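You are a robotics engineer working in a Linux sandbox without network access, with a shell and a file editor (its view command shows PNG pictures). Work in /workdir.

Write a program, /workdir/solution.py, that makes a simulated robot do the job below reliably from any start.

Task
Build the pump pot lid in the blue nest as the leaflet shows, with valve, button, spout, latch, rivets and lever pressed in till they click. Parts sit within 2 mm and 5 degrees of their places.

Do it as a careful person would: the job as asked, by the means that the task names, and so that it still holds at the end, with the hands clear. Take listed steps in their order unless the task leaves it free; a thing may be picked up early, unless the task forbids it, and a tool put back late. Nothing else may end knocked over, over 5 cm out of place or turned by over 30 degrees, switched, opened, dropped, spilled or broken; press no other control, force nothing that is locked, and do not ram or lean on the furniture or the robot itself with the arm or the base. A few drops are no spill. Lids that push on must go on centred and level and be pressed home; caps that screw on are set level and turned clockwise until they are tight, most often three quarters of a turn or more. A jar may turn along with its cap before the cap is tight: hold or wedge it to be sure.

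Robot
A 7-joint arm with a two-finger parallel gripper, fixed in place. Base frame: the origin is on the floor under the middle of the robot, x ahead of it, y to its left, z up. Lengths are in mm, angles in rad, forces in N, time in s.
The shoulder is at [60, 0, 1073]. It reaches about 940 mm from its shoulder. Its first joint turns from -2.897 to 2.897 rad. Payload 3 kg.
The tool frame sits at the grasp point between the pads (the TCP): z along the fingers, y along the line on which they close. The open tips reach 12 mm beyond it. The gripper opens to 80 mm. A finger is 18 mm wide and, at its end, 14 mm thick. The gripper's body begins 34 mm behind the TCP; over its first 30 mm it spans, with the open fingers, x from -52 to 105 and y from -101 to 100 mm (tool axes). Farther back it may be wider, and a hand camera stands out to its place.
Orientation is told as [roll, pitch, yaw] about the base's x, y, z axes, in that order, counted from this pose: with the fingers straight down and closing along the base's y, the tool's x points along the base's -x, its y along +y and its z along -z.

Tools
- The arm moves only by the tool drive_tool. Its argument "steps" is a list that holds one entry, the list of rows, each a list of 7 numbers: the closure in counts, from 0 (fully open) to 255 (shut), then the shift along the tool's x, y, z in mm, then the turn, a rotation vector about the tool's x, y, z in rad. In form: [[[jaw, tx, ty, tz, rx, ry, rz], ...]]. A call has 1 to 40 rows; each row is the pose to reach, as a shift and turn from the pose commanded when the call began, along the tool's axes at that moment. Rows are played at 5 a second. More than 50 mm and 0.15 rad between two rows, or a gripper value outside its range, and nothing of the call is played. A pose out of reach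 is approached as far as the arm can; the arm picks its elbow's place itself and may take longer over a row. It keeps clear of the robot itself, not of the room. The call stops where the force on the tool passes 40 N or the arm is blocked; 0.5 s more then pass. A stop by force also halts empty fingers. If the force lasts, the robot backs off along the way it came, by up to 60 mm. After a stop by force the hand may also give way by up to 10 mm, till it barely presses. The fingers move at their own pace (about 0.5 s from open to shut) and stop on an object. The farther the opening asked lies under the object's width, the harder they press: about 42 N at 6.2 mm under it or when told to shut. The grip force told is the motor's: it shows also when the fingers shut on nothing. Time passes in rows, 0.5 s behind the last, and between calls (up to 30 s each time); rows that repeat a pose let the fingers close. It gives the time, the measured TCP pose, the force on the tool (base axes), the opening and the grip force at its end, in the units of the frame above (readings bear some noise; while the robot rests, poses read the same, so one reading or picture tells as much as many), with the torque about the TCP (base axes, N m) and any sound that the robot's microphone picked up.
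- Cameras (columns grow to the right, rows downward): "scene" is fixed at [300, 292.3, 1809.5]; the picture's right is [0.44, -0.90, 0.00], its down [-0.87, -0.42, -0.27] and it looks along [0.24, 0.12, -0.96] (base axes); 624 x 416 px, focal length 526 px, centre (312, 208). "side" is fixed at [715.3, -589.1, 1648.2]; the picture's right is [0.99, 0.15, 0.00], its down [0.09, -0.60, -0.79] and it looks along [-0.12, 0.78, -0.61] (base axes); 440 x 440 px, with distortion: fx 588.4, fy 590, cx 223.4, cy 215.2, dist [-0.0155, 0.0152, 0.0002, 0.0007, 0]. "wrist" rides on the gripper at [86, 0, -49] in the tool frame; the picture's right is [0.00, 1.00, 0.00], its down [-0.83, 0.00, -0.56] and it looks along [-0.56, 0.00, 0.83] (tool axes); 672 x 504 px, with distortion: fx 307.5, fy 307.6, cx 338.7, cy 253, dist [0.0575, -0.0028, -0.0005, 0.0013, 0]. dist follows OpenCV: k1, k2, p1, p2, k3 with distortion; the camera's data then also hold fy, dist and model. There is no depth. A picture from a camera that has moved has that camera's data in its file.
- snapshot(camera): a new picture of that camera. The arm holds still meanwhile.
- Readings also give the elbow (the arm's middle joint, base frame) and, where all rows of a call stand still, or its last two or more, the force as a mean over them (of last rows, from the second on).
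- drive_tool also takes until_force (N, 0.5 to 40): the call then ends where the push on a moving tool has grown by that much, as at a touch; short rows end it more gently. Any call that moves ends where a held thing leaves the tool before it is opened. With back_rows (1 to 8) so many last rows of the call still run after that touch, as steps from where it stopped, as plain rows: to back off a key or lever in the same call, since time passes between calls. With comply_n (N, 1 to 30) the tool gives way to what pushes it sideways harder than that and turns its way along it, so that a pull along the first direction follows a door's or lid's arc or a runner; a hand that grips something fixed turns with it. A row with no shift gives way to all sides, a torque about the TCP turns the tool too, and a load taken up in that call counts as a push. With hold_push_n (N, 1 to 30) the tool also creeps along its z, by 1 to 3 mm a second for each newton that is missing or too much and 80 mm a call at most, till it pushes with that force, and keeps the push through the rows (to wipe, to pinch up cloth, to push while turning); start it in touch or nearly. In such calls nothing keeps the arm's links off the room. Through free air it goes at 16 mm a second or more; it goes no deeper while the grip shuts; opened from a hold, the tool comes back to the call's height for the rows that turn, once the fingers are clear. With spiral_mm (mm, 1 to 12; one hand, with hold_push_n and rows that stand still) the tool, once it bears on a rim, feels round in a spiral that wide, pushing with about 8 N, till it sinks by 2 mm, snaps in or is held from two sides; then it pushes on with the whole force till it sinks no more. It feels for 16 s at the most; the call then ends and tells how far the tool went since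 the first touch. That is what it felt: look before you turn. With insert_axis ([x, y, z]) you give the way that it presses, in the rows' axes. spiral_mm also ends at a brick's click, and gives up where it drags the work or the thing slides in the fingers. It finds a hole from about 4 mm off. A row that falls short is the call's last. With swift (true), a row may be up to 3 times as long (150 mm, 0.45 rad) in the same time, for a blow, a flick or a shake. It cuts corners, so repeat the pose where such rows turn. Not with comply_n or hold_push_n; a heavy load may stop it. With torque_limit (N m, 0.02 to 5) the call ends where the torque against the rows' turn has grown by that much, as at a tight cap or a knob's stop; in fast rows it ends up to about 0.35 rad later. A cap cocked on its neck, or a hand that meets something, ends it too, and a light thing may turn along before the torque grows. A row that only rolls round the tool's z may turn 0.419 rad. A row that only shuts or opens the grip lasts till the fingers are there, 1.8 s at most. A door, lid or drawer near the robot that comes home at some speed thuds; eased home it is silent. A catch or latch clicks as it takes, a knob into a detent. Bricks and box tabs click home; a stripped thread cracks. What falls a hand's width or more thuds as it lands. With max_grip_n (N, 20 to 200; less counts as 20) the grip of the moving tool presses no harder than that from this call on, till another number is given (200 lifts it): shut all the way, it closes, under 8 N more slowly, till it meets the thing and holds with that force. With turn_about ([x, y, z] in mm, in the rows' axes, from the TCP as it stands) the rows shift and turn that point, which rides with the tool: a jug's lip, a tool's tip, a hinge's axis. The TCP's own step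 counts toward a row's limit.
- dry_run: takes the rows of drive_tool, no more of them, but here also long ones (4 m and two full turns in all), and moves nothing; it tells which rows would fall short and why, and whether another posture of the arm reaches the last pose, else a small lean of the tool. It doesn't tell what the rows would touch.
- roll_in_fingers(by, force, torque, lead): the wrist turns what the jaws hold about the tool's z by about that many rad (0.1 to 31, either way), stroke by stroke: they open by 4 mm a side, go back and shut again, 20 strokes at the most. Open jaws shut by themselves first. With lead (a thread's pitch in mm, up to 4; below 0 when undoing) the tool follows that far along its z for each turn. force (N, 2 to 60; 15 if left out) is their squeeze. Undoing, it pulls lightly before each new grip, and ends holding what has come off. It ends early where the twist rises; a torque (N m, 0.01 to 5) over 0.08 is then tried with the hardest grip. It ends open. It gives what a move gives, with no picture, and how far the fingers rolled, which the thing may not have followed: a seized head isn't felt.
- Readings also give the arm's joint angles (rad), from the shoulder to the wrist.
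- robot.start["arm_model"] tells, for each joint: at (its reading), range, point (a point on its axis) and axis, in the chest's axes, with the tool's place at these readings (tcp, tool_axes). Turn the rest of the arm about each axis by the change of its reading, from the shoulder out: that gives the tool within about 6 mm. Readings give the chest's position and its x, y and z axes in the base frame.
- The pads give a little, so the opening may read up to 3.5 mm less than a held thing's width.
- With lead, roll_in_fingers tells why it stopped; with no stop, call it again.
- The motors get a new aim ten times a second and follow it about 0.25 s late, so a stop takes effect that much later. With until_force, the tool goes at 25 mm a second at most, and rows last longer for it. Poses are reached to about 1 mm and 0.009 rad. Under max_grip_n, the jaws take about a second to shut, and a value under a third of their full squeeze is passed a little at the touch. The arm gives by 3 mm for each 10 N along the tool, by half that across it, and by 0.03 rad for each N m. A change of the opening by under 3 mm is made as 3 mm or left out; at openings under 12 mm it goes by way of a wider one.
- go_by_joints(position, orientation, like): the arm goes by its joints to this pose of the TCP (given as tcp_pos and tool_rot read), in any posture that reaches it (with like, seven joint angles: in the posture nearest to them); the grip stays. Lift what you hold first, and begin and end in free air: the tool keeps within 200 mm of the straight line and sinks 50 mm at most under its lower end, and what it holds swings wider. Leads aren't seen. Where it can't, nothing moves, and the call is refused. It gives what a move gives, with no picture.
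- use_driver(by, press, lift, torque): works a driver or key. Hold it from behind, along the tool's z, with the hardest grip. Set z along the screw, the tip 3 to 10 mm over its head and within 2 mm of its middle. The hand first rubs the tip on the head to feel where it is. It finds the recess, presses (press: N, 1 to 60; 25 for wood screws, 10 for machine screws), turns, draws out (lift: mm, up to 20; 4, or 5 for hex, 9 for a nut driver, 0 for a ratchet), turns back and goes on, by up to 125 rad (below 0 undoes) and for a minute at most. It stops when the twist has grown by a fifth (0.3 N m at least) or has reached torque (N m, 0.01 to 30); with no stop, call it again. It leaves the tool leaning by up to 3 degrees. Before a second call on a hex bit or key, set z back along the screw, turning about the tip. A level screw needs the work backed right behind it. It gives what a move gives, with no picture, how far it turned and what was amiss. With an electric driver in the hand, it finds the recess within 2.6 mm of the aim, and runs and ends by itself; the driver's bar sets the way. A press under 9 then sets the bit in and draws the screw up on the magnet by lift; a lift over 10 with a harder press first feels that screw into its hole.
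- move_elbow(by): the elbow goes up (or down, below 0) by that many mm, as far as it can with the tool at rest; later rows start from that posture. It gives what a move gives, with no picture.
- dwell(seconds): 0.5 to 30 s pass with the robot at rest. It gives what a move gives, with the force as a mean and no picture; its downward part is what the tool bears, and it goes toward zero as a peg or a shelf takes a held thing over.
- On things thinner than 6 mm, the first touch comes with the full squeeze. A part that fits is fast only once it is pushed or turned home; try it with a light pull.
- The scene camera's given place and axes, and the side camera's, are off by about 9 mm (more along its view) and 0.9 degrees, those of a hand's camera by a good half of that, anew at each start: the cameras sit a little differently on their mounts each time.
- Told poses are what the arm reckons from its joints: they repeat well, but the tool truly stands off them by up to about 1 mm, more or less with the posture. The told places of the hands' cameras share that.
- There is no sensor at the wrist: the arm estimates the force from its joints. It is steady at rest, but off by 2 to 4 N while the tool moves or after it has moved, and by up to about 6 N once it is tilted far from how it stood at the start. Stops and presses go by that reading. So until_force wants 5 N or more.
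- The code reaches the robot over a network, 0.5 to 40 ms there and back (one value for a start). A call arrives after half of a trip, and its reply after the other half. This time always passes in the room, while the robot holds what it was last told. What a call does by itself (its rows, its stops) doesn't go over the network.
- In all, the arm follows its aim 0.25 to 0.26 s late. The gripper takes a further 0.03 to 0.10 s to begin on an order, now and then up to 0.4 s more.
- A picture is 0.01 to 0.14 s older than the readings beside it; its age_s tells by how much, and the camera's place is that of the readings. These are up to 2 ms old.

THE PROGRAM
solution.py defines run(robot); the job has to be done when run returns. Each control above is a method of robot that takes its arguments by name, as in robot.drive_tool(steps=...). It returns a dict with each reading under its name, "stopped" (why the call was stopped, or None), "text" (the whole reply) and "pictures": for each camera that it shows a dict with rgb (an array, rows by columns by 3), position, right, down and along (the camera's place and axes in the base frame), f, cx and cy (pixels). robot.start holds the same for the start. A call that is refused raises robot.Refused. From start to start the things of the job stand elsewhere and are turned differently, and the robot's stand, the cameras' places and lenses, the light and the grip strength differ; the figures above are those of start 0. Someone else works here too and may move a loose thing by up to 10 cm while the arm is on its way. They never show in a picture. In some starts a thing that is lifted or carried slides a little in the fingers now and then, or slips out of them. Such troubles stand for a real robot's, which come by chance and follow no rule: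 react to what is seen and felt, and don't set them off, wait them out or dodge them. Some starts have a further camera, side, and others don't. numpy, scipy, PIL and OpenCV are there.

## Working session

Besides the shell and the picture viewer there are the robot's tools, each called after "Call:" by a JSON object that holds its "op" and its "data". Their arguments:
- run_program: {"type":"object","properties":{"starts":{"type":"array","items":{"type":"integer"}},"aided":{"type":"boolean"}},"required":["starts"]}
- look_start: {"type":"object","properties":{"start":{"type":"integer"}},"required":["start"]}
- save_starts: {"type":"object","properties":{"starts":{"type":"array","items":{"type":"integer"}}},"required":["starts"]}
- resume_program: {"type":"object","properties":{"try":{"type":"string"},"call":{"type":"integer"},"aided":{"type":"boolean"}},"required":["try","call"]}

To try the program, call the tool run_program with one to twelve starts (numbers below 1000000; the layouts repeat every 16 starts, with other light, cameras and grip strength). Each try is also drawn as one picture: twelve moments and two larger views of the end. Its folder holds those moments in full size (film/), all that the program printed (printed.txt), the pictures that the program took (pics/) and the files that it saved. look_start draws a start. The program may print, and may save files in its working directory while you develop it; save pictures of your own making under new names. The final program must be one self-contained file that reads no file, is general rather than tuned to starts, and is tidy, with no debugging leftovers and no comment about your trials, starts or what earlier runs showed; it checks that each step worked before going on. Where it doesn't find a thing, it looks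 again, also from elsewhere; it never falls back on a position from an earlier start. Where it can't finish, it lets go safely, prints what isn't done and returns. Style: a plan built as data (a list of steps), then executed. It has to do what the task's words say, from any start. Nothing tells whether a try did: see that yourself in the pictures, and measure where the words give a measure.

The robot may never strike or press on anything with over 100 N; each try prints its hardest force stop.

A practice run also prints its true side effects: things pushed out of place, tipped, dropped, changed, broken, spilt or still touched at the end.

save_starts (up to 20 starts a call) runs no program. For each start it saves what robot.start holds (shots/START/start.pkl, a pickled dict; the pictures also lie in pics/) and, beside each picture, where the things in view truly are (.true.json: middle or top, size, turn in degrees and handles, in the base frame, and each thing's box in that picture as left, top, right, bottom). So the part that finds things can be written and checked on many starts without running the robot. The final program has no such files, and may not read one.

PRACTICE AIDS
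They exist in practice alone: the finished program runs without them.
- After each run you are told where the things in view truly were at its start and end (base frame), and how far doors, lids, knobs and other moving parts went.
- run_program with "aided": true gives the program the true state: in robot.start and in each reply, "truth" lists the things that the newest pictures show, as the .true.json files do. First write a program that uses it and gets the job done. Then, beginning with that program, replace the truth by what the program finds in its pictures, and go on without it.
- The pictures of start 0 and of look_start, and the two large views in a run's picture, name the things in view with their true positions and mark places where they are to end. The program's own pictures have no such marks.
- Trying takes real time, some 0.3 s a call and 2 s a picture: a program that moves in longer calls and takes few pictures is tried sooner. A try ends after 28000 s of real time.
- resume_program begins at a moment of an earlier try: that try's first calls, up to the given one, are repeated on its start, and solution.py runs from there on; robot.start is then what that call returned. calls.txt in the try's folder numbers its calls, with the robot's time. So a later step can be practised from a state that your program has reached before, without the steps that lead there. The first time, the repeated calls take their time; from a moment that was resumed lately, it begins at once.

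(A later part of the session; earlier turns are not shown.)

View /tmp/m0.png

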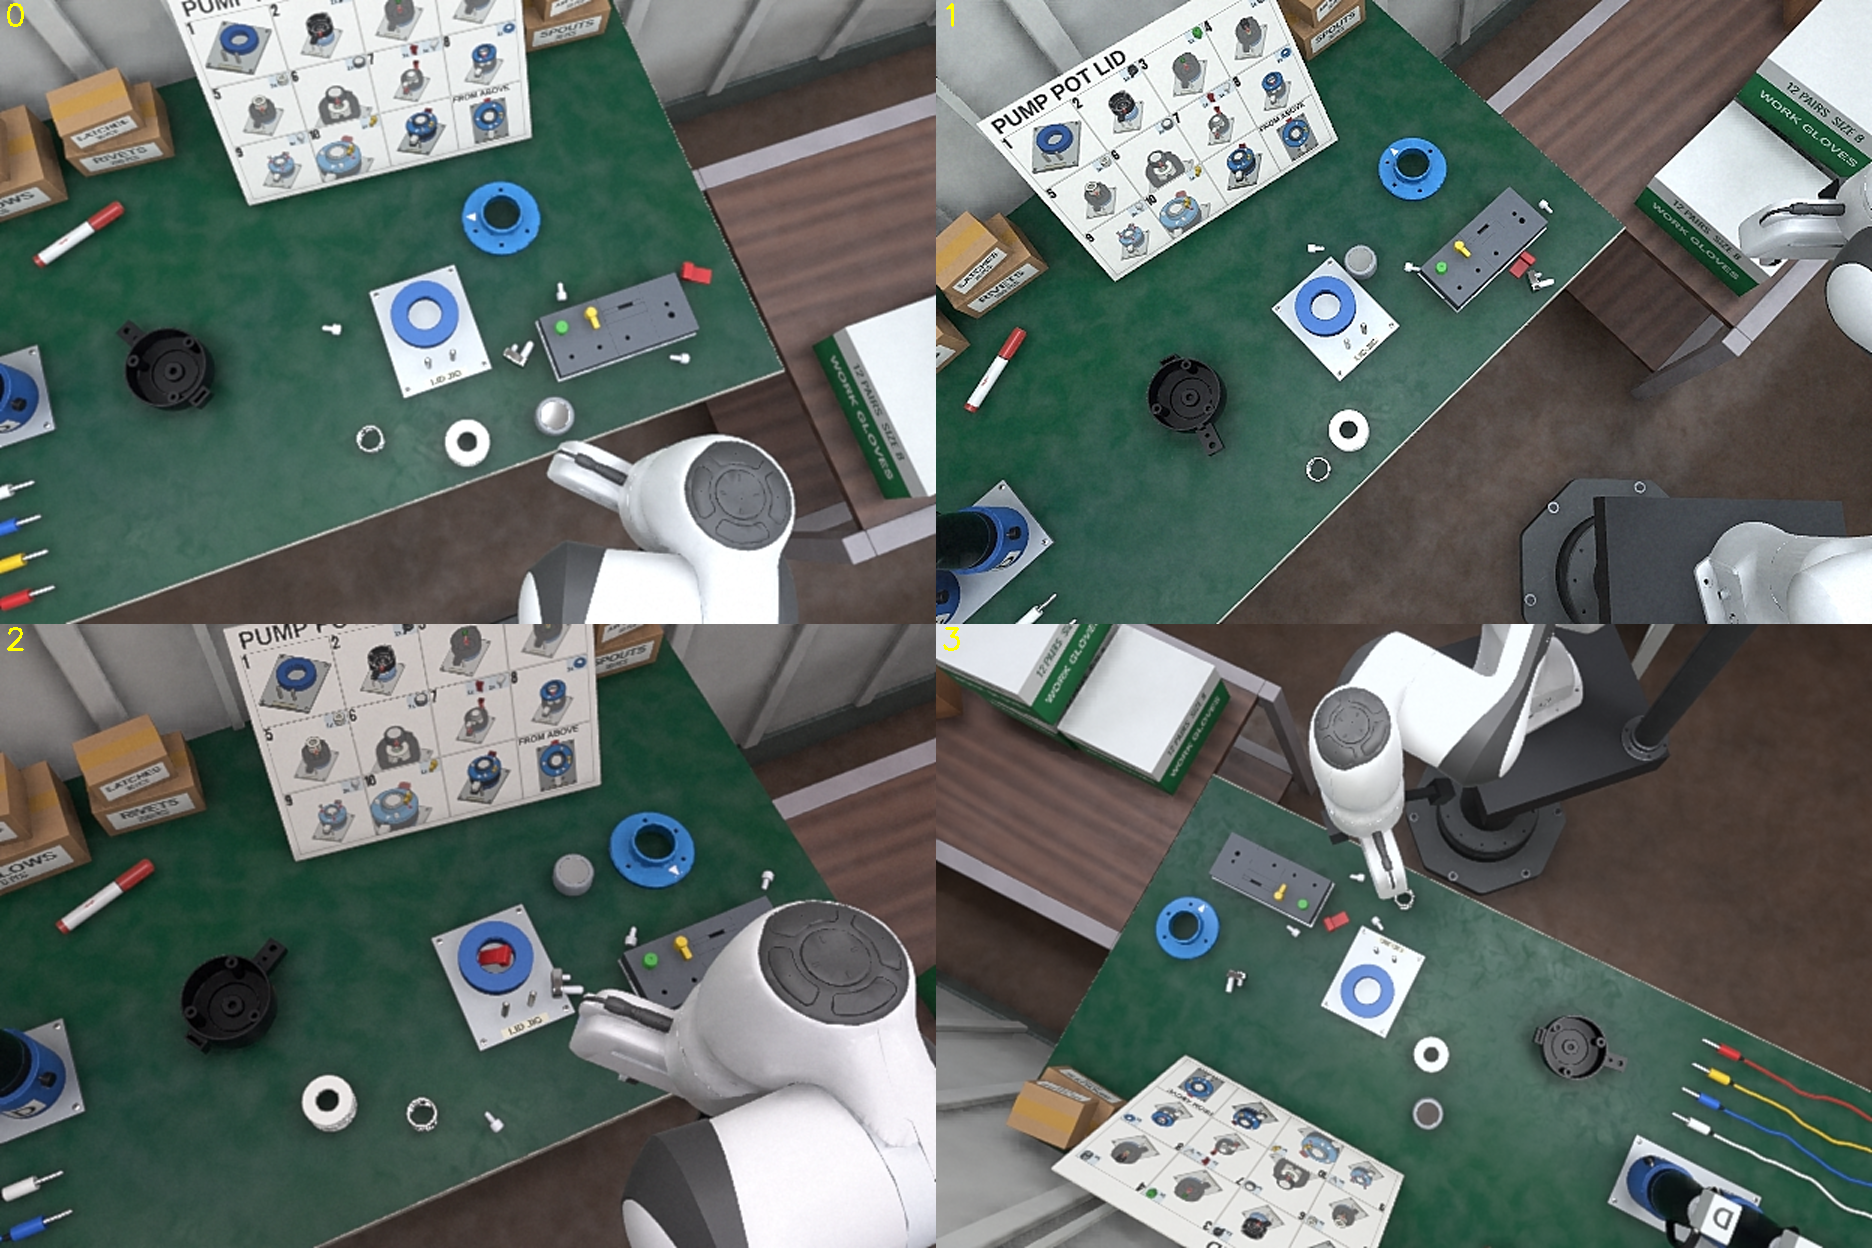

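View /tmp/m1.png

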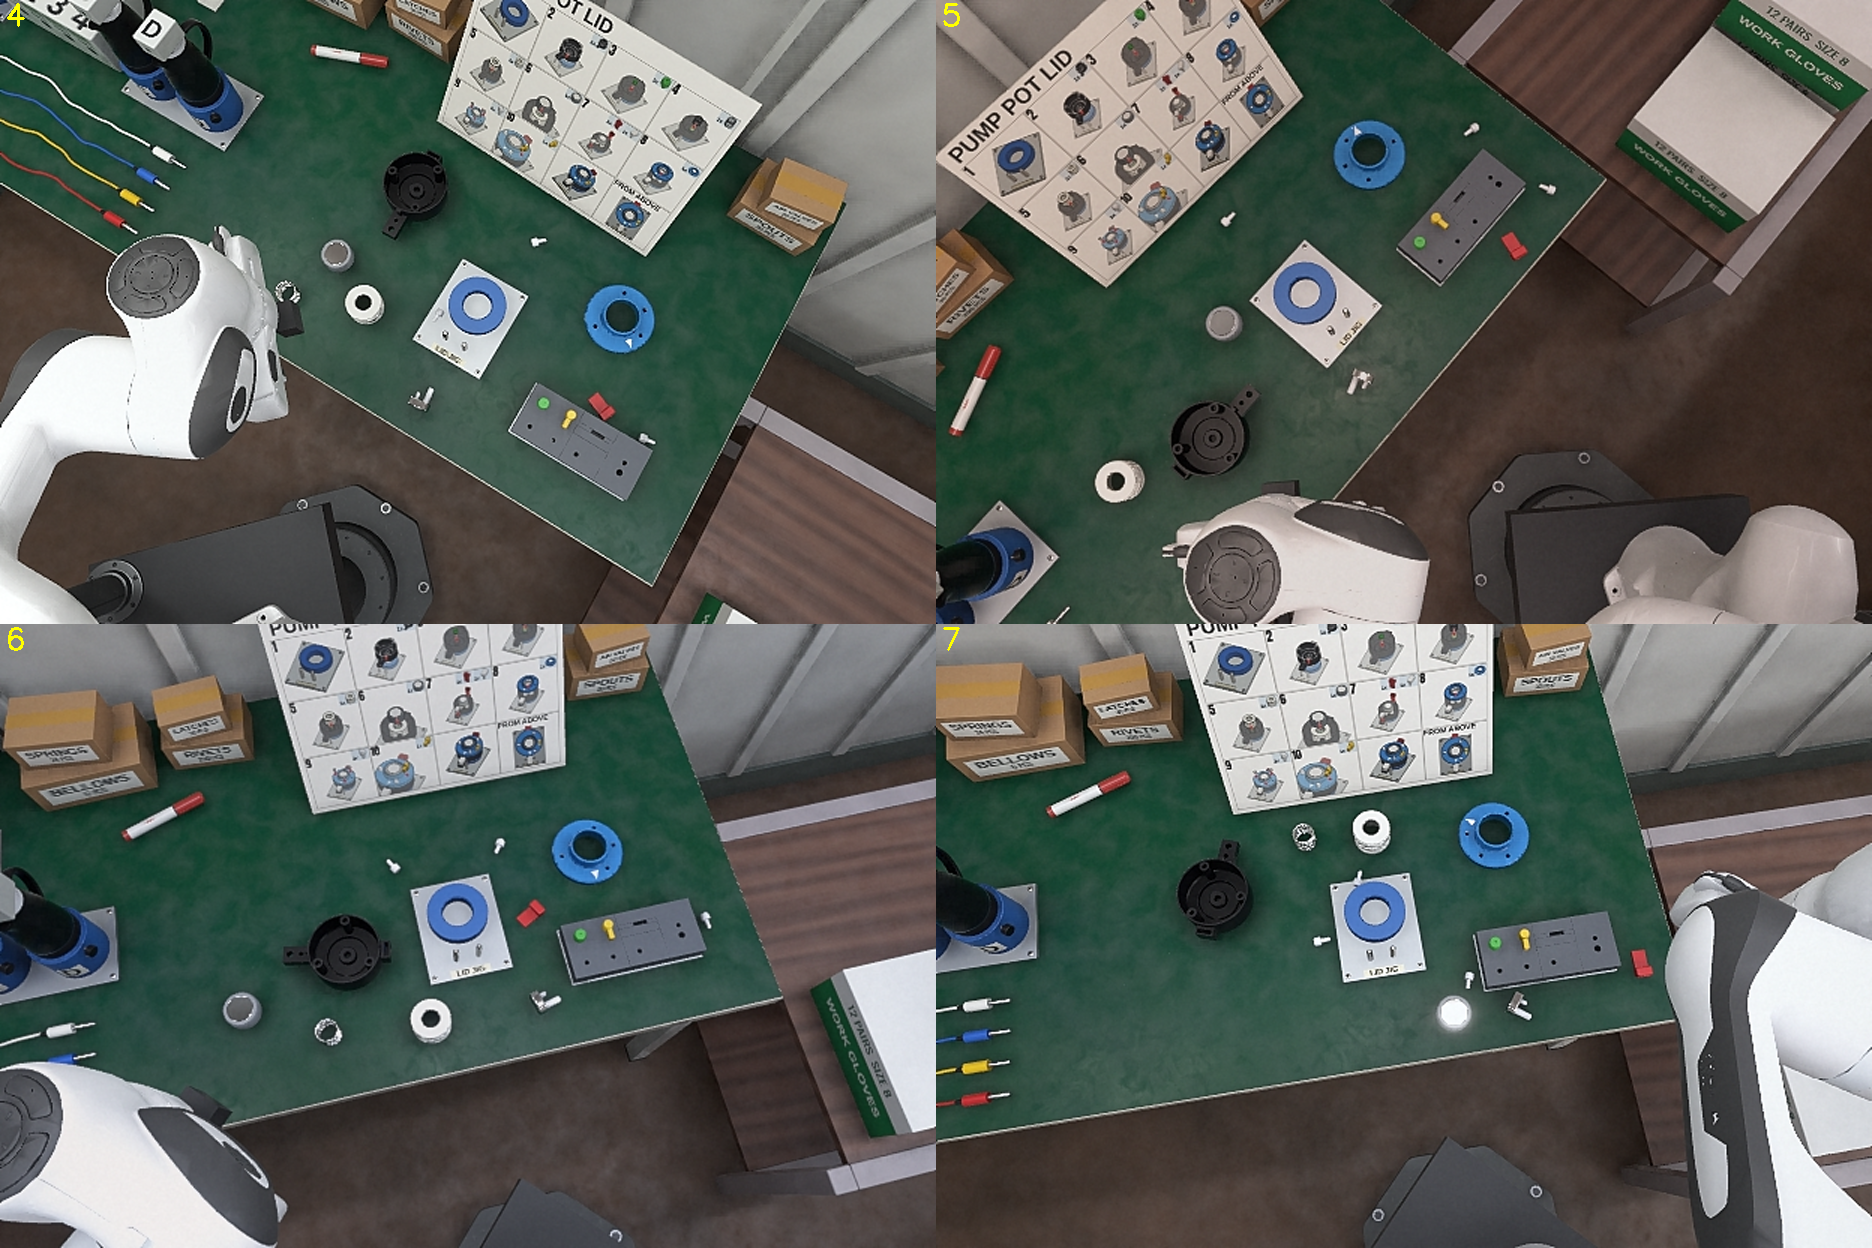

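View /tmp/m2.png

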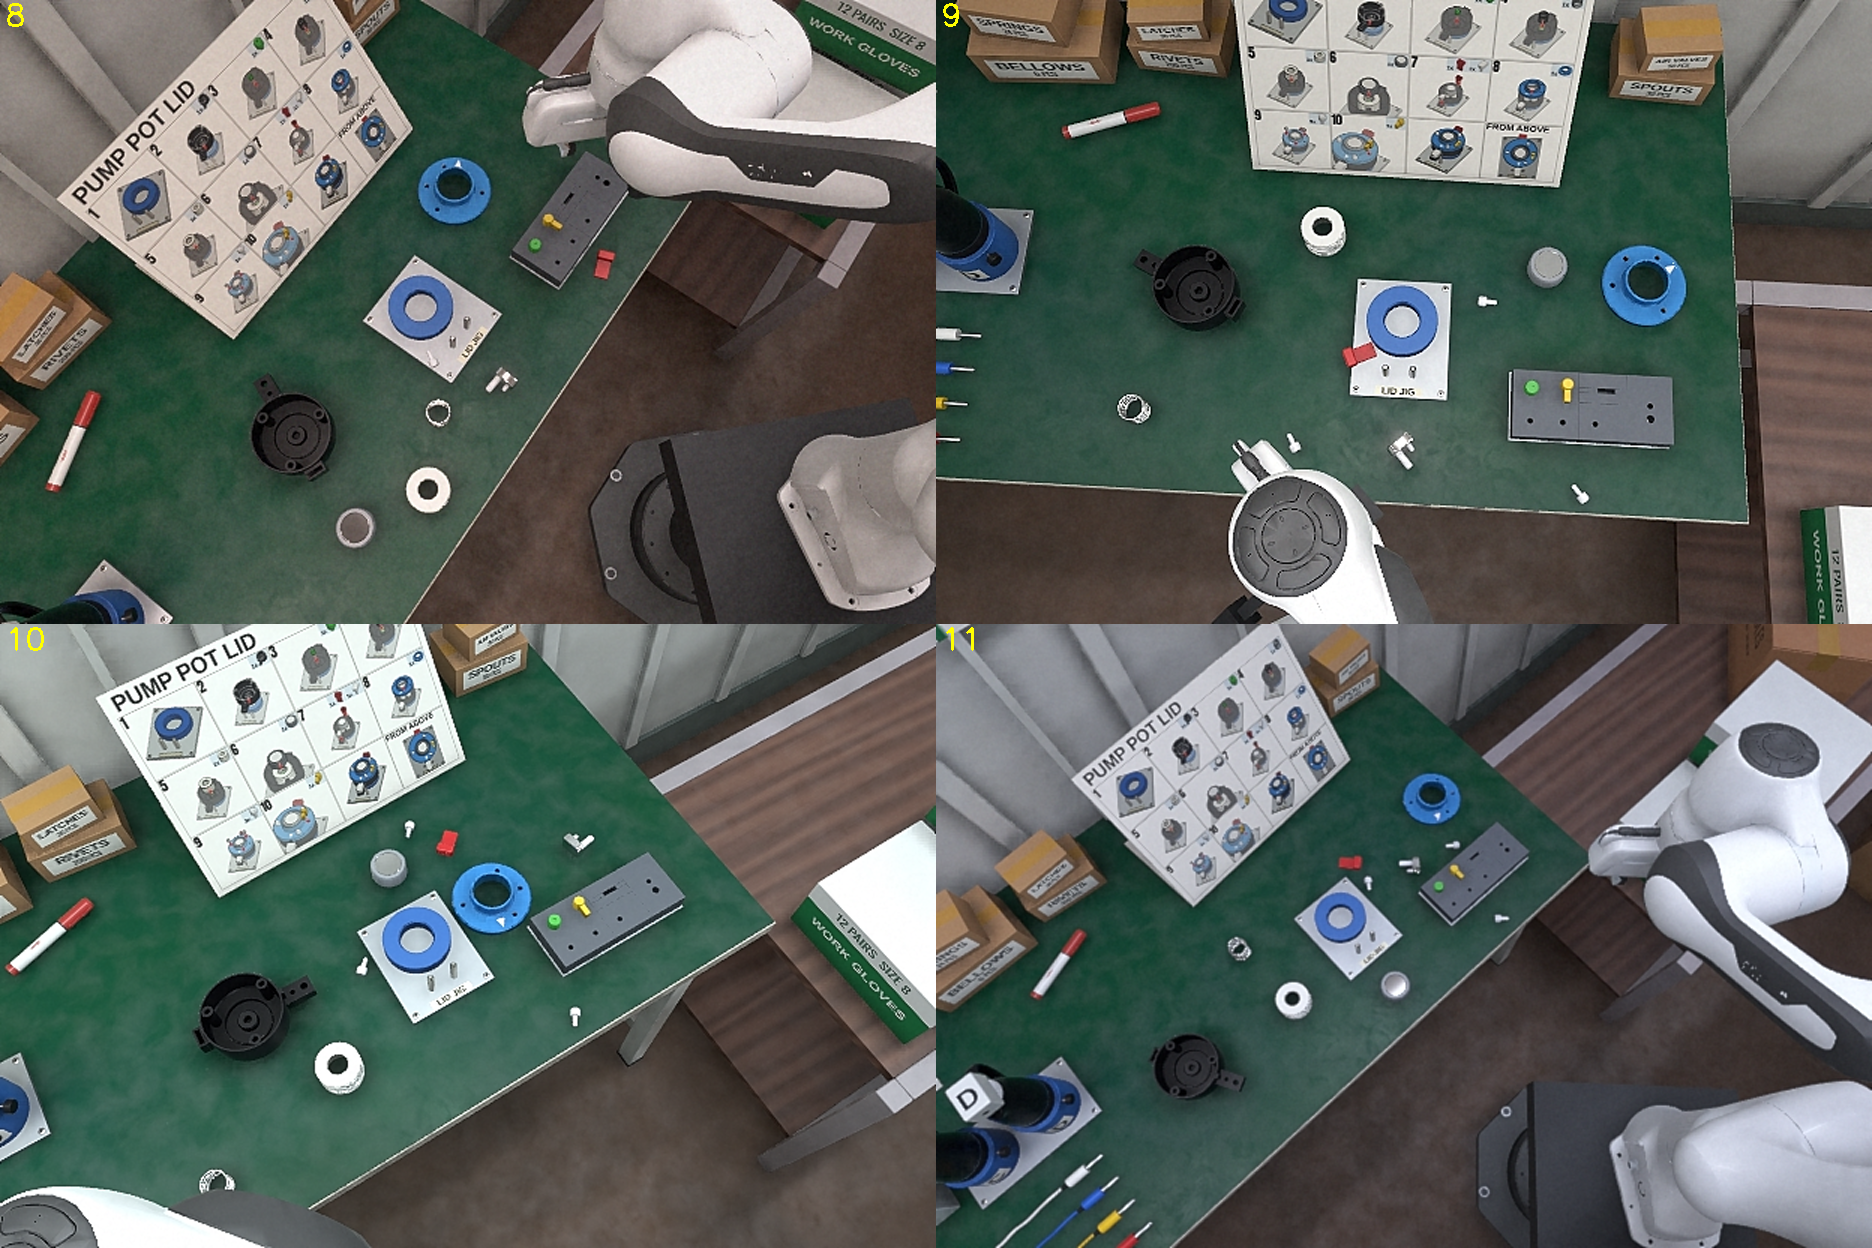

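View /tmp/m3.png

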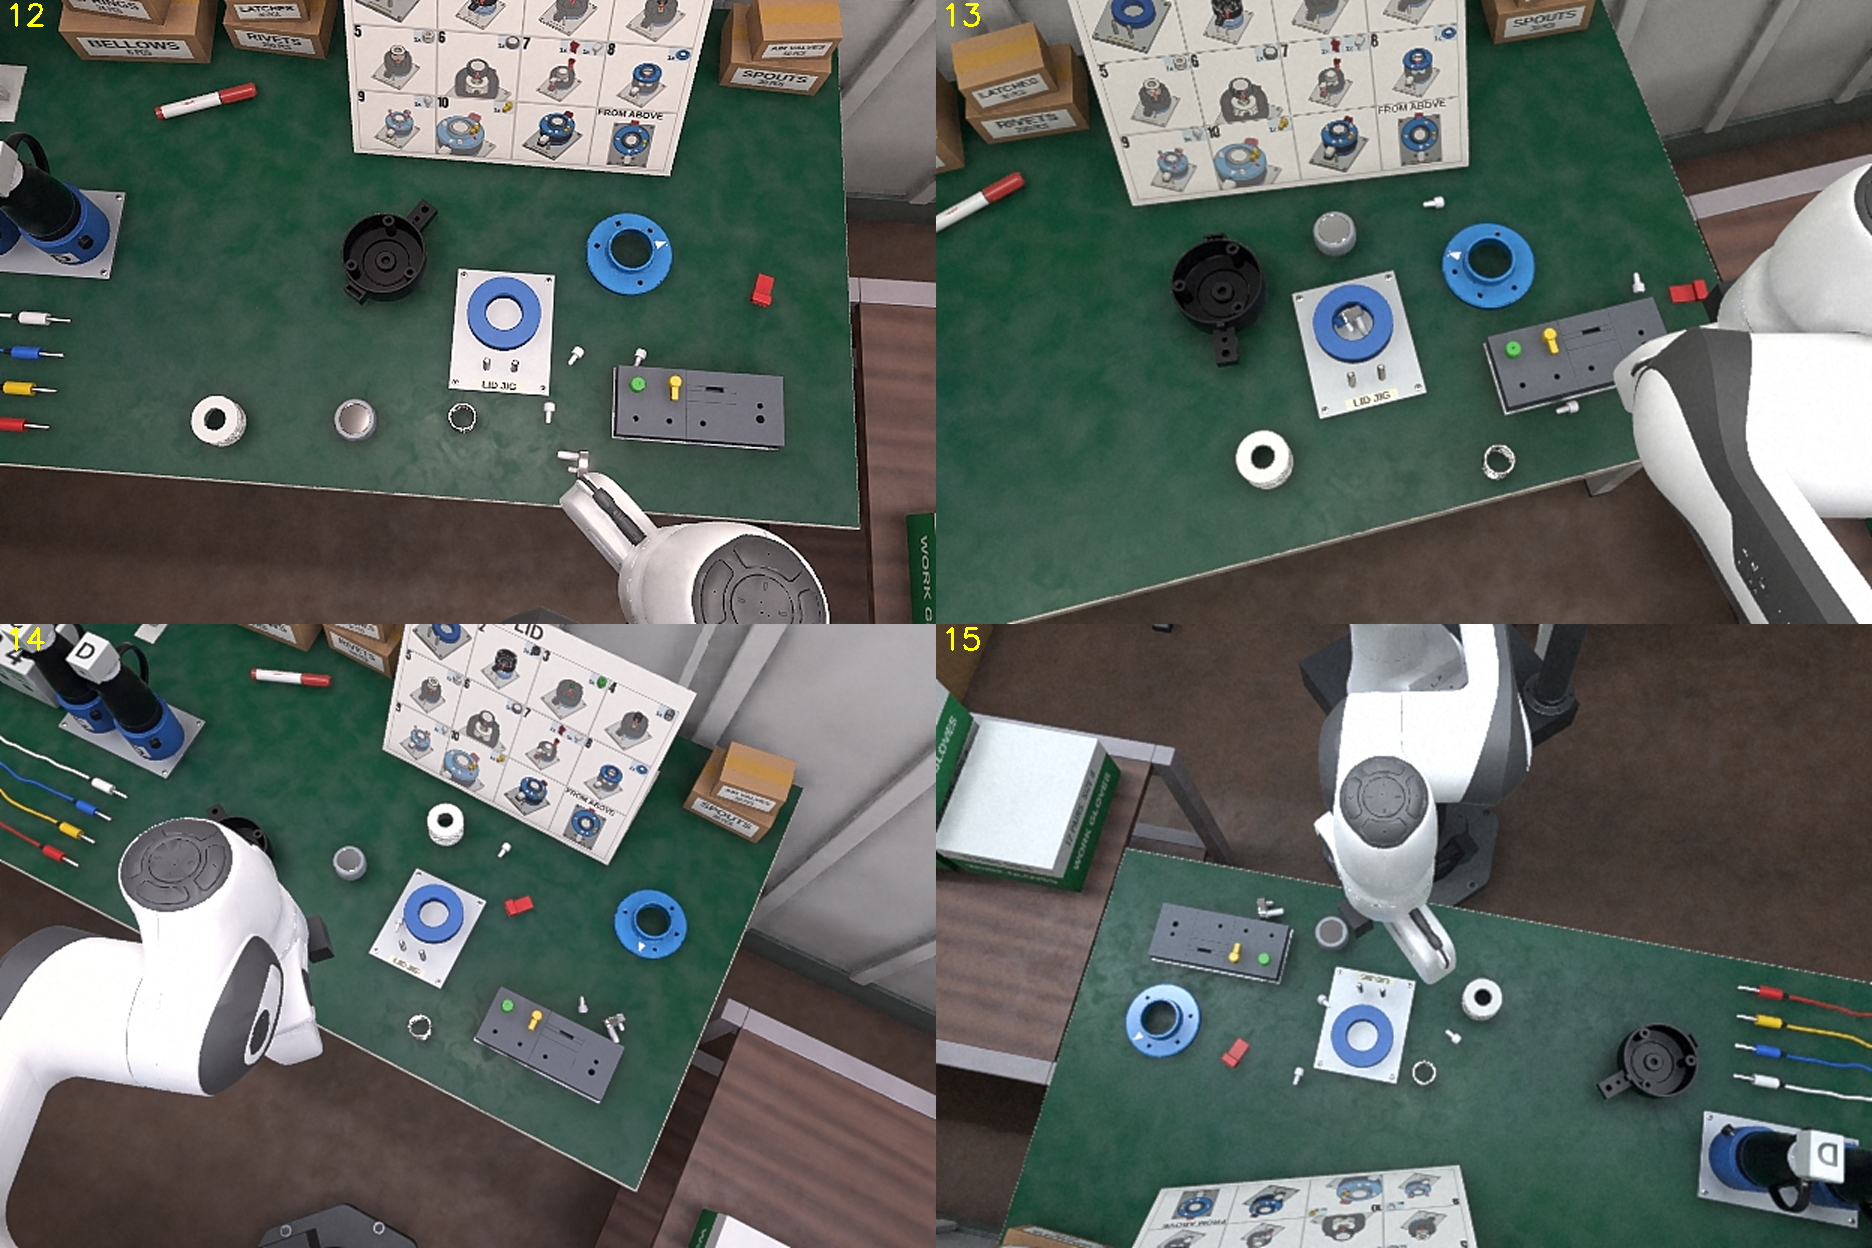

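```bash
cd /workdir; python3 - <<'E'
import json,glob
for s in range(16):
    seen={}
    for c in ['scene','side','wrist']:
        for t in json.load(open(f'shots/{s}/pics/000_{c}.true.json'))['things']:
            seen[(t['name'],tuple(t['centre']))]=t
    print('---',s)
    print('; '.join(f"{k[0].split()[-1]} {[int(x) for x in t['centre']]} y{t['yaw']:.0f} t{t['tilt']}"+(f" z{t['foot_top_z']}" if t['tilt'] else '') for k,t in sorted(seen.items())))
E
```

```text
--- 0
housing [328, 730, 779] y166 t0; cover [718, 424, 764] y-154 t0; spout [552, 319, 761] y-25 t90 z[750.0, 772.0]; valve [600, 281, 781] y-45 t0; button [491, 241, 764] y-140 t0; spring [359, 443, 766] y1 t0; latch [763, 143, 757] y-166 t90 z[750.0, 763.0]; bellows [409, 328, 770] y-140 t0; rivet [469, 562, 756] y108 t90 z[750.0, 763.0]; rivet [640, 120, 756] y111 t90 z[750.0, 763.0]; rivet [655, 303, 756] y32 t90 z[750.0, 763.0]; lever [630, 249, 783] y-45 t0
--- 1
housing [279, 816, 779] y-59 t0; cover [674, 504, 764] y137 t0; spout [486, 303, 761] y-91 t90 z[750.0, 772.0]; valve [494, 458, 781] y-45 t0; button [507, 582, 764] y-148 t0; spring [191, 631, 766] y67 t0; latch [512, 330, 757] y50 t90 z[750.0, 763.0]; bellows [247, 589, 770] y-42 t0; rivet [503, 501, 756] y-103 t90 z[750.0, 763.0]; rivet [532, 654, 756] y-89 t90 z[750.0, 763.0]; rivet [611, 289, 756] y-45 t90 z[748.0, 764.0]; lever [524, 426, 783] y-45 t0
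--- 2
housing [377, 789, 779] y79 t0; cover [763, 395, 764] y-29 t0; spout [541, 435, 769] y-75 t90 z[758.0, 780.0]; valve [600, 352, 781] y-45 t0; button [684, 477, 764] y61 t0; spring [331, 533, 766] y-112 t0; latch [540, 528, 767] y-166 t56 z[750.0, 785.0]; bellows [303, 635, 770] y33 t0; rivet [357, 457, 756] y62 t90 z[750.0, 763.0]; rivet [636, 381, 756] y6 t90 z[750.0, 763.0]; rivet [776, 245, 756] y-180 t90 z[750.0, 763.0]; lever [630, 320, 783] y-45 t0
--- 3
housing [166, 661, 779] y-127 t0; cover [737, 249, 764] y-54 t0; spout [683, 369, 761] y41 t90 z[750.0, 772.0]; valve [529, 281, 781] y-45 t0; button [438, 680, 764] y51 t0; spring [360, 322, 766] y113 t0; latch [485, 321, 757] y99 t90 z[750.0, 763.0]; bellows [402, 591, 770] y76 t0; rivet [417, 349, 756] y110 t90 z[750.0, 763.0]; rivet [426, 257, 756] y-27 t90 z[750.0, 763.0]; rivet [562, 313, 756] y-57 t90 z[750.0, 763.0]; lever [559, 249, 783] y-45 t0
--- 4
housing [412, 657, 779] y-43 t0; cover [686, 383, 764] y4 t0; spout [352, 337, 761] y33 t90 z[750.0, 772.0]; valve [529, 282, 781] y-45 t0; button [271, 592, 764] y134 t0; spring [181, 550, 766] y-27 t0; latch [619, 257, 757] y23 t90 z[750.0, 763.0]; bellows [297, 501, 770] y-67 t0; rivet [405, 456, 764] y-139 t90 z[758.0, 771.0]; rivet [595, 539, 756] y-1 t90 z[750.0, 763.0]; rivet [672, 190, 756] y-37 t90 z[750.0, 763.0]; lever [559, 250, 783] y-45 t0
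--- 5
housing [313, 623, 779] y45 t0; cover [718, 382, 764] y114 t0; spout [366, 420, 761] y133 t90 z[750.0, 772.0]; valve [564, 317, 781] y-45 t0; button [468, 613, 764] y117 t0; spring [160, 668, 766] y106 t0; latch [557, 174, 757] y-64 t90 z[750.0, 763.0]; bellows [254, 766, 770] y103 t0; rivet [632, 603, 756] y-47 t90 z[750.0, 763.0]; rivet [643, 114, 756] y63 t90 z[750.0, 763.0]; rivet [746, 222, 756] y122 t90 z[750.0, 763.0]; lever [594, 285, 783] y-45 t0
--- 6
housing [283, 602, 779] y-146 t0; cover [635, 377, 764] y-44 t0; spout [391, 312, 761] y-50 t90 z[750.0, 772.0]; valve [493, 317, 781] y-45 t0; button [144, 672, 764] y82 t0; spring [184, 549, 766] y58 t0; latch [496, 399, 757] y74 t90 z[750.0, 763.0]; bellows [274, 434, 770] y-119 t0; rivet [452, 623, 756] y75 t90 z[750.0, 763.0]; rivet [568, 500, 756] y-171 t90 z[750.0, 763.0]; rivet [629, 168, 756] y-134 t90 z[750.0, 763.0]; lever [524, 285, 783] y-45 t0
--- 7
housing [253, 699, 779] y116 t0; cover [578, 418, 764] y-176 t0; spout [373, 233, 761] y-102 t90 z[750.0, 772.0]; valve [423, 317, 781] y-45 t0; button [307, 308, 764] y-43 t0; spring [398, 653, 766] y-32 t0; latch [534, 125, 757] y-48 t90 z[750.0, 763.0]; bellows [465, 572, 770] y22 t0; rivet [284, 531, 756] y-42 t90 z[750.0, 763.0]; rivet [362, 318, 756] y-66 t90 z[747.0, 765.0]; rivet [393, 544, 764] y24 t90 z[758.0, 771.0]; lever [453, 285, 783] y-45 t0
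--- 8
housing [260, 722, 779] y114 t0; cover [578, 449, 764] y73 t0; spout [273, 435, 761] y110 t90 z[750.0, 772.0]; valve [458, 352, 781] y-45 t0; button [118, 653, 764] y77 t0; spring [246, 526, 766] y-98 t0; latch [424, 253, 757] y65 t90 z[750.0, 763.0]; bellows [149, 554, 770] y20 t0; rivet [324, 523, 764] y16 t90 z[758.0, 771.0]; rivet [589, 179, 756] y53 t90 z[750.0, 763.0]; rivet [650, 260, 756] y53 t90 z[750.0, 763.0]; lever [488, 320, 783] y-45 t0
--- 9
housing [225, 744, 779] y-161 t0; cover [671, 353, 764] y80 t0; spout [291, 399, 761] y-113 t90 z[750.0, 772.0]; valve [458, 352, 781] y-45 t0; button [591, 454, 764] y-90 t0; spring [73, 667, 766] y-62 t0; latch [331, 532, 765] y-110 t90 z[758.0, 771.0]; bellows [404, 688, 770] y-102 t0; rivet [194, 503, 756] y76 t90 z[750.0, 763.0]; rivet [417, 219, 756] y85 t90 z[750.0, 763.0]; rivet [503, 474, 756] y-49 t90 z[750.0, 763.0]; lever [488, 320, 783] y-45 t0
--- 10
housing [352, 730, 779] y44 t0; cover [597, 479, 764] y-58 t0; spout [714, 377, 761] y-54 t90 z[750.0, 772.0]; valve [564, 387, 781] y-45 t0; button [605, 630, 764] y144 t0; spring [144, 706, 766] y-78 t0; latch [672, 561, 757] y-91 t90 z[750.0, 763.0]; bellows [311, 608, 770] y-117 t0; rivet [450, 335, 756] y-171 t90 z[750.0, 763.0]; rivet [456, 624, 756] y-1 t90 z[750.0, 763.0]; rivet [679, 622, 756] y-175 t90 z[750.0, 763.0]; lever [595, 355, 783] y-45 t0
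--- 11
housing [154, 774, 779] y-15 t0; cover [693, 403, 764] y-73 t0; spout [544, 442, 761] y76 t90 z[750.0, 772.0]; valve [494, 387, 781] y-45 t0; button [311, 458, 764] y105 t0; spring [368, 737, 766] y-105 t0; latch [549, 553, 757] y-3 t90 z[750.0, 763.0]; bellows [278, 630, 770] y-28 t0; rivet [450, 270, 756] y-88 t90 z[750.0, 763.0]; rivet [508, 516, 756] y-171 t90 z[750.0, 763.0]; rivet [593, 361, 756] y98 t90 z[750.0, 763.0]; lever [524, 355, 783] y-45 t0
--- 12
housing [485, 678, 779] y102 t0; cover [717, 484, 764] y66 t0; spout [482, 335, 761] y112 t90 z[750.0, 772.0]; valve [599, 352, 781] y-45 t0; button [316, 544, 764] y-119 t0; spring [416, 461, 766] y70 t0; latch [813, 337, 757] y-60 t90 z[750.0, 763.0]; bellows [191, 650, 770] y174 t0; rivet [501, 398, 756] y-135 t90 z[750.0, 763.0]; rivet [573, 429, 756] y-78 t90 z[748.0, 764.0]; rivet [631, 375, 756] y-155 t90 z[750.0, 763.0]; lever [630, 320, 783] y-45 t0
--- 13
housing [765, 230, 779] y-95 t0; cover [741, -84, 764] y149 t0; spout [701, 89, 771] y82 t73 z[748.0, 793.0]; valve [623, -75, 781] y-90 t0; button [823, 86, 764] y66 t0; spring [510, -26, 766] y106 t0; latch [649, -303, 757] y-7 t90 z[750.0, 763.0]; bellows [574, 218, 770] y155 t0; rivet [551, -120, 756] y94 t90 z[750.0, 763.0]; rivet [675, -249, 756] y-10 t90 z[750.0, 763.0]; rivet [838, -42, 756] y85 t90 z[750.0, 763.0]; lever [622, -119, 783] y-90 t0
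--- 14
housing [206, 796, 779] y-167 t0; cover [783, 481, 764] y-44 t0; spout [672, 345, 761] y-106 t90 z[750.0, 772.0]; valve [529, 423, 781] y-45 t0; button [370, 719, 764] y-2 t0; spring [400, 436, 766] y35 t0; latch [601, 573, 757] y-87 t90 z[750.0, 763.0]; bellows [532, 733, 770] y-115 t0; rivet [413, 599, 764] y-127 t90 z[758.0, 771.0]; rivet [608, 667, 756] y-143 t90 z[750.0, 763.0]; rivet [639, 395, 756] y75 t90 z[750.0, 763.0]; lever [559, 391, 783] y-45 t0
--- 15
housing [120, 760, 779] y84 t0; cover [668, 302, 764] y93 t0; spout [443, 244, 761] y136 t90 z[750.0, 772.0]; valve [494, 317, 781] y-45 t0; button [387, 334, 764] y-121 t0; spring [391, 587, 766] y40 t0; latch [603, 405, 757] y113 t90 z[750.0, 763.0]; bellows [258, 547, 770] y137 t0; rivet [323, 566, 756] y-73 t90 z[750.0, 763.0]; rivet [453, 416, 759] y-7 t111 z[746.0, 772.0]; rivet [545, 486, 756] y-54 t90 z[748.0, 764.0]; lever [524, 285, 783] y-45 t0
```

Call:
{"op": "look_start", "data": {"start": 2}}

```text
t: 0.0
tcp_pos: [374.2, 309.6, 1080.0]
tool_rot: [0.0, -0.002, 0.002]
wrist_force: [0.0, 0.0, 0.0]
wrist_torque: [0.0, 0.0, 0.0]
gripper_width: 79.9
gripper_force: 0.1
joint angles: [0.742, -0.328, 0.033, 2.398, 0.012, 1.07, 0.766]
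elbow: [40.8, -13.9, 1398.9]
chest position: [0.0, -0.0, 1073.2]
chest axes: [[1.0, 0.0, 0.0], [0.0, 1.0, 0.0], [0.0, 0.0, 1.0]]
pictures: runs/002_start2/pics/000_scene.png, runs/002_start2/pics/000_wrist.png, runs/002_start2/pics/000_side.png
```

View /workdir/runs/002_start2/pics/000_wrist.png

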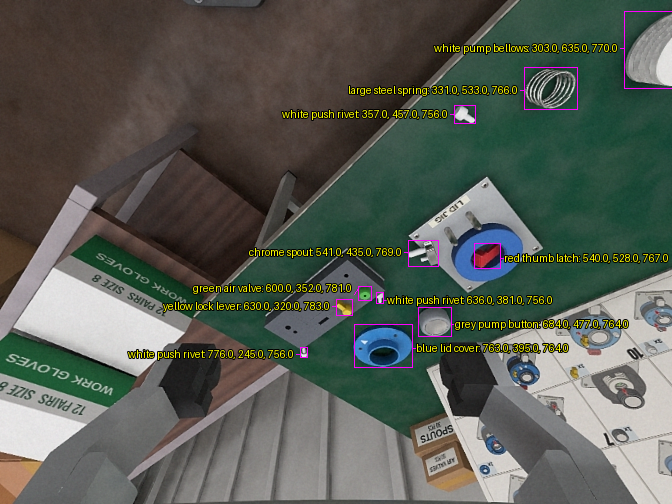

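```bash
cd /workdir; ls -R runs | head -30; python3 - <<'E'
import pickle,numpy as np
for s in range(16):
    d=pickle.load(open(f'shots/{s}/start.pkl','rb'))
    print(s,d['joint angles'],d['chest position'],d['arm_model']['point'][0], d['pictures']['wrist']['cx'],d['pictures']['wrist']['cy'],d['pictures']['wrist']['dist'], d['pictures']['scene']['f'])
E
```

```text
runs:
002_start2

runs/002_start2:
pics

runs/002_start2/pics:
000_scene.json
000_scene.png
000_side.json
000_side.png
000_wrist.json
000_wrist.png
0 [0.365, -0.461, 0.016, 2.724, 0.009, 0.88, 0.379] [-0.1, -0.0, 1073.1] [60.0, 0.0, 0.0] 338.7 253.0 [ 0.0575 -0.0028 -0.0005  0.0013  0.    ] 526.4
1 [0.204, -0.648, 0.021, 2.58, 0.012, 1.206, 0.215] [-0.0, 0.1, 1073.0] [60.0, 0.0, 0.0] 338.7 253.0 [ 0.0575 -0.0028 -0.0005  0.0013  0.    ] 483.4
2 [0.742, -0.328, 0.033, 2.398, 0.012, 1.07, 0.766] [0.0, -0.0, 1073.2] [60.0, 0.0, 0.0] 338.7 253.0 [ 0.0575 -0.0028 -0.0005  0.0013  0.    ] 571.5
3 [0.714, -0.307, -0.002, 2.456, 0.0, 0.993, 0.712] [-0.0, -0.1, 1073.0] [60.0, 0.0, 0.0] 338.7 253.0 [ 0.0575 -0.0028 -0.0005  0.0013  0.    ] 416.8
4 [1.225, -0.222, 0.016, 2.464, 0.003, 0.899, 1.237] [0.0, 0.0, 1073.2] [60.0, 0.0, 0.0] 338.7 253.0 [ 0.0575 -0.0028 -0.0005  0.0013  0.    ] 429.6
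5 [1.274, -0.089, 0.021, 2.265, 0.002, 0.965, 1.293] [0.1, 0.2, 1072.9] [60.0, 0.0, 0.0] 338.7 253.0 [ 0.0575 -0.0028 -0.0005  0.0013  0.    ] 499.4
6 [0.817, -0.297, 0.801, 2.211, 0.232, 1.15, 1.499] [0.0, -0.2, 1073.0] [60.0, 0.0, 0.0] 338.7 253.0 [ 0.0575 -0.0028 -0.0005  0.0013  0.    ] 468.5
7 [0.187, -0.476, 0.024, 2.503, 0.014, 1.117, 0.204] [-0.1, -0.0, 1073.1] [60.0, 0.0, 0.0] 338.7 253.0 [ 0.0575 -0.0028 -0.0005  0.0013  0.    ] 450.8
8 [0.585, -0.065, 0.017, 2.279, 0.002, 0.927, 0.599] [-0.0, 0.1, 1072.8] [60.0, 0.0, 0.0] 338.7 253.0 [ 0.0575 -0.0028 -0.0005  0.0013  0.    ] 470.3
9 [1.283, -0.49, 0.003, 2.665, 0.002, 0.969, 1.285] [-0.1, 0.0, 1073.1] [60.0, 0.0, 0.0] 338.7 253.0 [ 0.0575 -0.0028 -0.0005  0.0013  0.    ] 571.5
10 [1.562, -0.002, 0.028, 1.97, 0.0, 1.171, 1.588] [-0.1, -0.1, 1073.0] [60.0, 0.0, 0.0] 338.7 253.0 [ 0.0575 -0.0028 -0.0005  0.0013  0.    ] 519.9
11 [0.351, -0.62, -0.007, 2.637, -0.003, 1.126, 0.346] [-0.0, 0.0, 1073.0] [60.0, 0.0, 0.0] 338.7 253.0 [ 0.0575 -0.0028 -0.0005  0.0013  0.    ] 421.9
12 [0.546, -0.37, 0.005, 2.485, 0.003, 1.028, 0.552] [-0.0, -0.0, 1073.0] [60.0, 0.0, 0.0] 338.7 253.0 [ 0.0575 -0.0028 -0.0005  0.0013  0.    ] 571.5
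13 [0.237, -0.276, -0.611, 2.393, -0.188, 0.984, -0.251] [0.1, -0.2, 1072.9] [60.0, 0.0, 0.0] 338.7 253.0 [ 0.0575 -0.0028 -0.0005  0.0013  0.    ] 571.5
14 [1.068, -0.082, 0.033, 2.058, 0.003, 1.166, 1.1] [0.1, 0.0, 1073.1] [60.0, 0.0, 0.0] 338.7 253.0 [ 0.0575 -0.0028 -0.0005  0.0013  0.    ] 472.9
15 [0.986, -0.051, 0.007, 2.169, 0.0, 1.021, 0.993] [0.1, 0.2, 1073.1] [60.0, 0.0, 0.0] 338.7 253.0 [ 0.0575 -0.0028 -0.0005  0.0013  0.    ] 486.9
```

```bash
mkdir -p /workdir/dev; cd /workdir/dev; cat > base.py <<'E'
import numpy as np, cv2, pickle, time
from scipy.spatial.transform import Rotation as Rot
R0=np.diag([-1.,1.,-1.])
def rot_of(rpy): return Rot.from_euler('xyz',rpy).as_matrix()@R0
def rpy_of(R): return Rot.from_matrix(R@R0).as_euler('xyz')
def Rz(a): return Rot.from_rotvec([0,0,a]).as_matrix()
def Ry(a): return Rot.from_rotvec([0,a,0]).as_matrix()
def Rx(a): return Rot.from_rotvec([a,0,0]).as_matrix()
def down(yaw,lean=0.): return Rz(yaw)@Ry(lean)@R0
CAMP=np.array([86.,0,-49]); CAMA=np.array([-.56,0,.83])
class Arm:
    def __init__(s,robot):
        s.r=robot; s.jaw=0; s.take(robot.start); s.p=s.mp.copy(); s.R=s.mR.copy(); s.n=0
    def take(s,o):
        s.o=o; s.mp=np.array(o['tcp_pos']); s.mR=rot_of(o['tool_rot'])
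    def go(s,p,R=None,jaw=None,step=45,astep=.14,hold=1,**kw):
        p=np.array(p,float); R=s.R if R is None else R
        if jaw is not None: s.jaw=jaw
        while True:
            d=s.R.T@(p-s.p); rv=Rot.from_matrix(s.R.T@R).as_rotvec()
            n=int(max(1,np.ceil(np.linalg.norm(d)/step),np.ceil(np.linalg.norm(rv)/astep)))
            m=min(n,38)
            rows=[[s.jaw,*(d*(i+1)/n),*(rv*(i+1)/n)] for i in range(m)]
            rows+= [rows[-1]]*hold
            rows=[[float(x) for x in r] for r in rows]
            o=s.r.drive_tool(steps=[rows],**kw); s.take(o)
            if o['stopped']:
                s.p=s.mp.copy(); s.R=s.mR.copy(); print('stopped',o['stopped']); return o
            s.p=s.p+s.R@d*m/n; s.R=s.R@Rot.from_rotvec(rv*m/n).as_matrix()
            if m==n: return o
    def snap(s,cam='wrist',tag=''):
        o=s.r.snapshot(camera=cam)
        pickle.dump(o,open(f'snap{s.n:03d}{tag}.pkl','wb')); s.n+=1
        return o
    def look(s,target,dist,yaw,lean,tag=''):
        R=down(yaw,lean); p=np.array(target)-R@(CAMA*dist+CAMP)
        o=s.go(p,R); print(tag,np.round(p),np.round(s.mp-p,1),o['joint angles'])
        return s.snap(tag=tag)
E
cat > cam.py <<'E'
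import numpy as np,cv2
def K(c): return np.array([[c['f'],0,c['cx']],[0,c.get('fy',c['f']),c['cy']],[0,0,1.]])
def Rc(c): return np.array([c['right'],c['down'],c['along']])
def ray(c,uv):
    n=cv2.undistortPoints(np.array(uv,float).reshape(-1,1,2),K(c),np.array(c.get('dist',np.zeros(5)),float)).reshape(-1,2)
    return np.c_[n,np.ones(len(n))]@Rc(c)
def onz(c,uv,z):
    d=ray(c,uv); p=np.array(c['position']); return p+d*((z-p[2])/d[:,2:3])
def tri(cs,uvs):
    A=np.zeros((3,3));b=np.zeros(3)
    for c,uv in zip(cs,uvs):
        d=ray(c,uv)[0]; d/=np.linalg.norm(d); M=np.eye(3)-np.outer(d,d); A+=M;b+=M@np.array(c['position'])
    return np.linalg.solve(A,b)
E
python3 - <<'E'
import pickle,numpy as np
from cam import *
d=pickle.load(open('../shots/0/start.pkl','rb'))['pictures']
sc,sd=d['scene'],d['side']
print(onz(sc,[[165,135],[353,92]],755))
print(tri([sc,sd],[[165,135],[256,166]]),tri([sc,sd],[[353,92],[374,258]]))
print(tri([sc,sd],[[158,27],[304,101]]))
print('nest',onz(sc,[[283,207]],780))
E
```

```text
[[573.68375464 778.17766686 755.        ]
 [844.48174837 455.03453017 755.        ]]
[585.07105363 785.3190568  750.81656107] [885.96217104 467.56932136 723.15036682]
[708.74940151 811.19199407 950.01277342]
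nest [[534.6670192  471.40256941 780.        ]]
```

```bash
cd /workdir/dev; cat > t1.py <<'E'
def run(robot):
    a=Arm(robot)
    a.go([450,350,1050],down(np.pi/4))
    u=np.array([.707,-.707,0]); v=np.array([.707,.707,0]); z=np.array([0,0,1.])
    c=np.array([772,678,865.])
    a.look(c,290,np.pi/4,-.3,'far')
    up=v*.57+z*.82
    for j in (60,-60):
        for i in (-130,0,130):
            a.look(c+u*i+up*j,175,np.pi/4,-.3,'near')
    a.go([550,450,1000],down(np.pi/4))
    a.look([535,471,780],190,np.pi/4,0,'nest')
    a.look([535,471,780],190,np.pi/4,.55,'nest')
    a.look([640,210,780],190,np.pi/4,.55,'rack')
    a.look([640,210,780],170,np.pi/4,0,'rack')
    a.look([718,424,770],170,np.pi/4,0,'cover')
    a.look([552,319,770],150,np.pi/4,0,'spout')
    a.look([763,143,760],140,0,0,'latch')
    a.go(a.p+[0,0,80])
    a.look([469,562,760],170,np.pi/4,0,'rivet')
    a.look([328,730,800],180,np.pi/4,0,'housing')
    a.look([328,730,800],180,np.pi/4,.55,'housing')
    a.look([328,730,800],180,np.pi*.75,0,'housing')
    a.look([400,360,780],190,np.pi/4,0,'bellows')
E
cat base.py t1.py > ../solution.py
```

```text
(no output)
```

Call:
{"op": "run_program", "data": {"starts": [0], "aided": true}}

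```text
start 0: the program ran to its end; ended at 44 s after 41 calls; force stops 0; side effects: none; picture: runs/003_start0/film.png
truly, at the start (base frame, mm): black lid housing middle [328.0, 730.0, 779.0], turned 166.0 degrees; large steel spring middle [359.0, 443.0, 766.0], turned 1.0 degrees; white pump bellows middle [409.0, 328.0, 770.0], turned -140.0 degrees; blue lid cover middle [718.0, 424.0, 764.0], turned -154.0 degrees; green air valve middle [600.0, 281.0, 781.0], turned -45.0 degrees; grey pump button middle [491.0, 241.0, 764.0], turned -140.0 degrees; chrome spout middle [552.0, 319.0, 761.0], turned -25.0 degrees; red thumb latch middle [763.0, 143.0, 757.0], turned -166.0 degrees; white push rivet middle [469.0, 562.0, 756.0], turned 108.0 degrees; white push rivet middle [640.0, 120.0, 756.0], turned 111.0 degrees; white push rivet middle [655.0, 303.0, 756.0], turned 32.0 degrees; yellow lock lever middle [630.0, 249.0, 783.0], turned -45.0 degrees
truly, at the end (base frame, mm): black lid housing middle [328.0, 730.0, 779.0], turned 166.0 degrees; large steel spring middle [359.0, 443.0, 766.0], turned 1.0 degrees; white pump bellows middle [409.0, 328.0, 770.0], turned -140.0 degrees; blue lid cover middle [718.0, 424.0, 764.0], turned -154.0 degrees; green air valve middle [600.0, 281.0, 781.0], turned -45.0 degrees; grey pump button middle [491.0, 241.0, 764.0], turned -140.0 degrees; chrome spout middle [552.0, 319.0, 761.0], turned -25.0 degrees; red thumb latch middle [763.0, 143.0, 757.0], turned -166.0 degrees; white push rivet middle [469.0, 562.0, 756.0], turned 108.0 degrees; white push rivet middle [640.0, 120.0, 756.0], turned 111.0 degrees; white push rivet middle [655.0, 303.0, 756.0], turned 32.0 degrees;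 yellow lock lever middle [630.0, 249.0, 783.0], turned -45.0 degrees
far [ 680.  586. 1026.] [ 0.3 -0.6 -0.2] [0.714, 1.115, 0.133, 0.518, -0.113, 1.211, -0.007]
near [ 676.  766. 1003.] [   3.6 -178.9   22.2] [0.717, 1.131, 0.131, 0.494, -0.113, 1.222, -0.007]
near [ 768.  674. 1003.] [ -51.5 -126.8   21.8] [0.656, 1.182, 0.134, 0.401, -0.101, 1.255, -0.08]
near [ 860.  582. 1003.] [-123.1  -59.    21.9] [0.614, 1.148, 0.131, 0.466, -0.084, 1.223, -0.12]
near [628. 718. 904.] [-121.7  -58.4   20.8] [0.977, 0.792, 0.009, 1.354, -0.106, 0.693, 0.269]
near [720. 626. 904.] [-121.4  -58.8   21.1] [0.78, 0.74, 0.04, 1.45, -0.058, 0.642, 0.061]
near [812. 534. 904.] [-122.1  -58.9   20.6] [0.585, 0.766, 0.073, 1.405, -0.005, 0.665, -0.152]
nest [521. 457. 889.] [-122.1  -58.4   17.7] [0.703, 0.176, 0.162, 2.321, -0.058, 0.639, 0.126]
nest [563. 499. 883.] [-121.6  -58.6   18.6] [0.757, 0.632, 0.108, 1.56, -0.024, 1.492, 0.084]
rack [668. 238. 883.] [-121.8  -58.5   18.4] [0.463, 0.422, -0.047, 1.908, -0.171, 1.323, -0.288]
rack [633. 203. 872.] [-121.7  -58.2   17.3] [0.349, 0.098, -0.038, 2.494, 0.017, 0.536, -0.487]
cover [711. 417. 862.] [-121.9  -58.2   19. ] [0.541, 0.508, 0.058, 1.876, -0.04, 0.745, -0.162]
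spout [553. 320. 846.] [-122.1  -58.9   17.6] [0.525, 0.12, 0.086, 2.564, -0.023, 0.443, -0.154]
latch [771. 143. 827.] [-121.7  -58.8   18.1] [0.319, 0.476, -0.178, 2.058, 0.154, 0.611, 0.033]
rivet [462. 555. 852.] [-121.9  -57.9   18. ] [0.899, 0.368, 0.159, 2.15, -0.11, 0.623, 0.353]
housing [318. 720. 900.] [-121.9  -57.9   18.1] [1.173, 0.559, 0.229, 1.695, -0.166, 0.902, 0.689]
housing [356. 758. 893.] [-126.4  -63.2   19.9] [1.176, 1.199, 0.271, 0.55, -0.012, 1.815, 0.545]
housing [338. 720. 900.] [-126.6  -63.3   16. ] [0.93, 0.574, 0.478, 1.756, -0.407, 0.834, -0.75]
bellows [386. 346. 889.] [-126.   -62.6   -1.7] [0.691, -0.248, 0.323, 2.943, 0.162, 0.361, 0.073]
```

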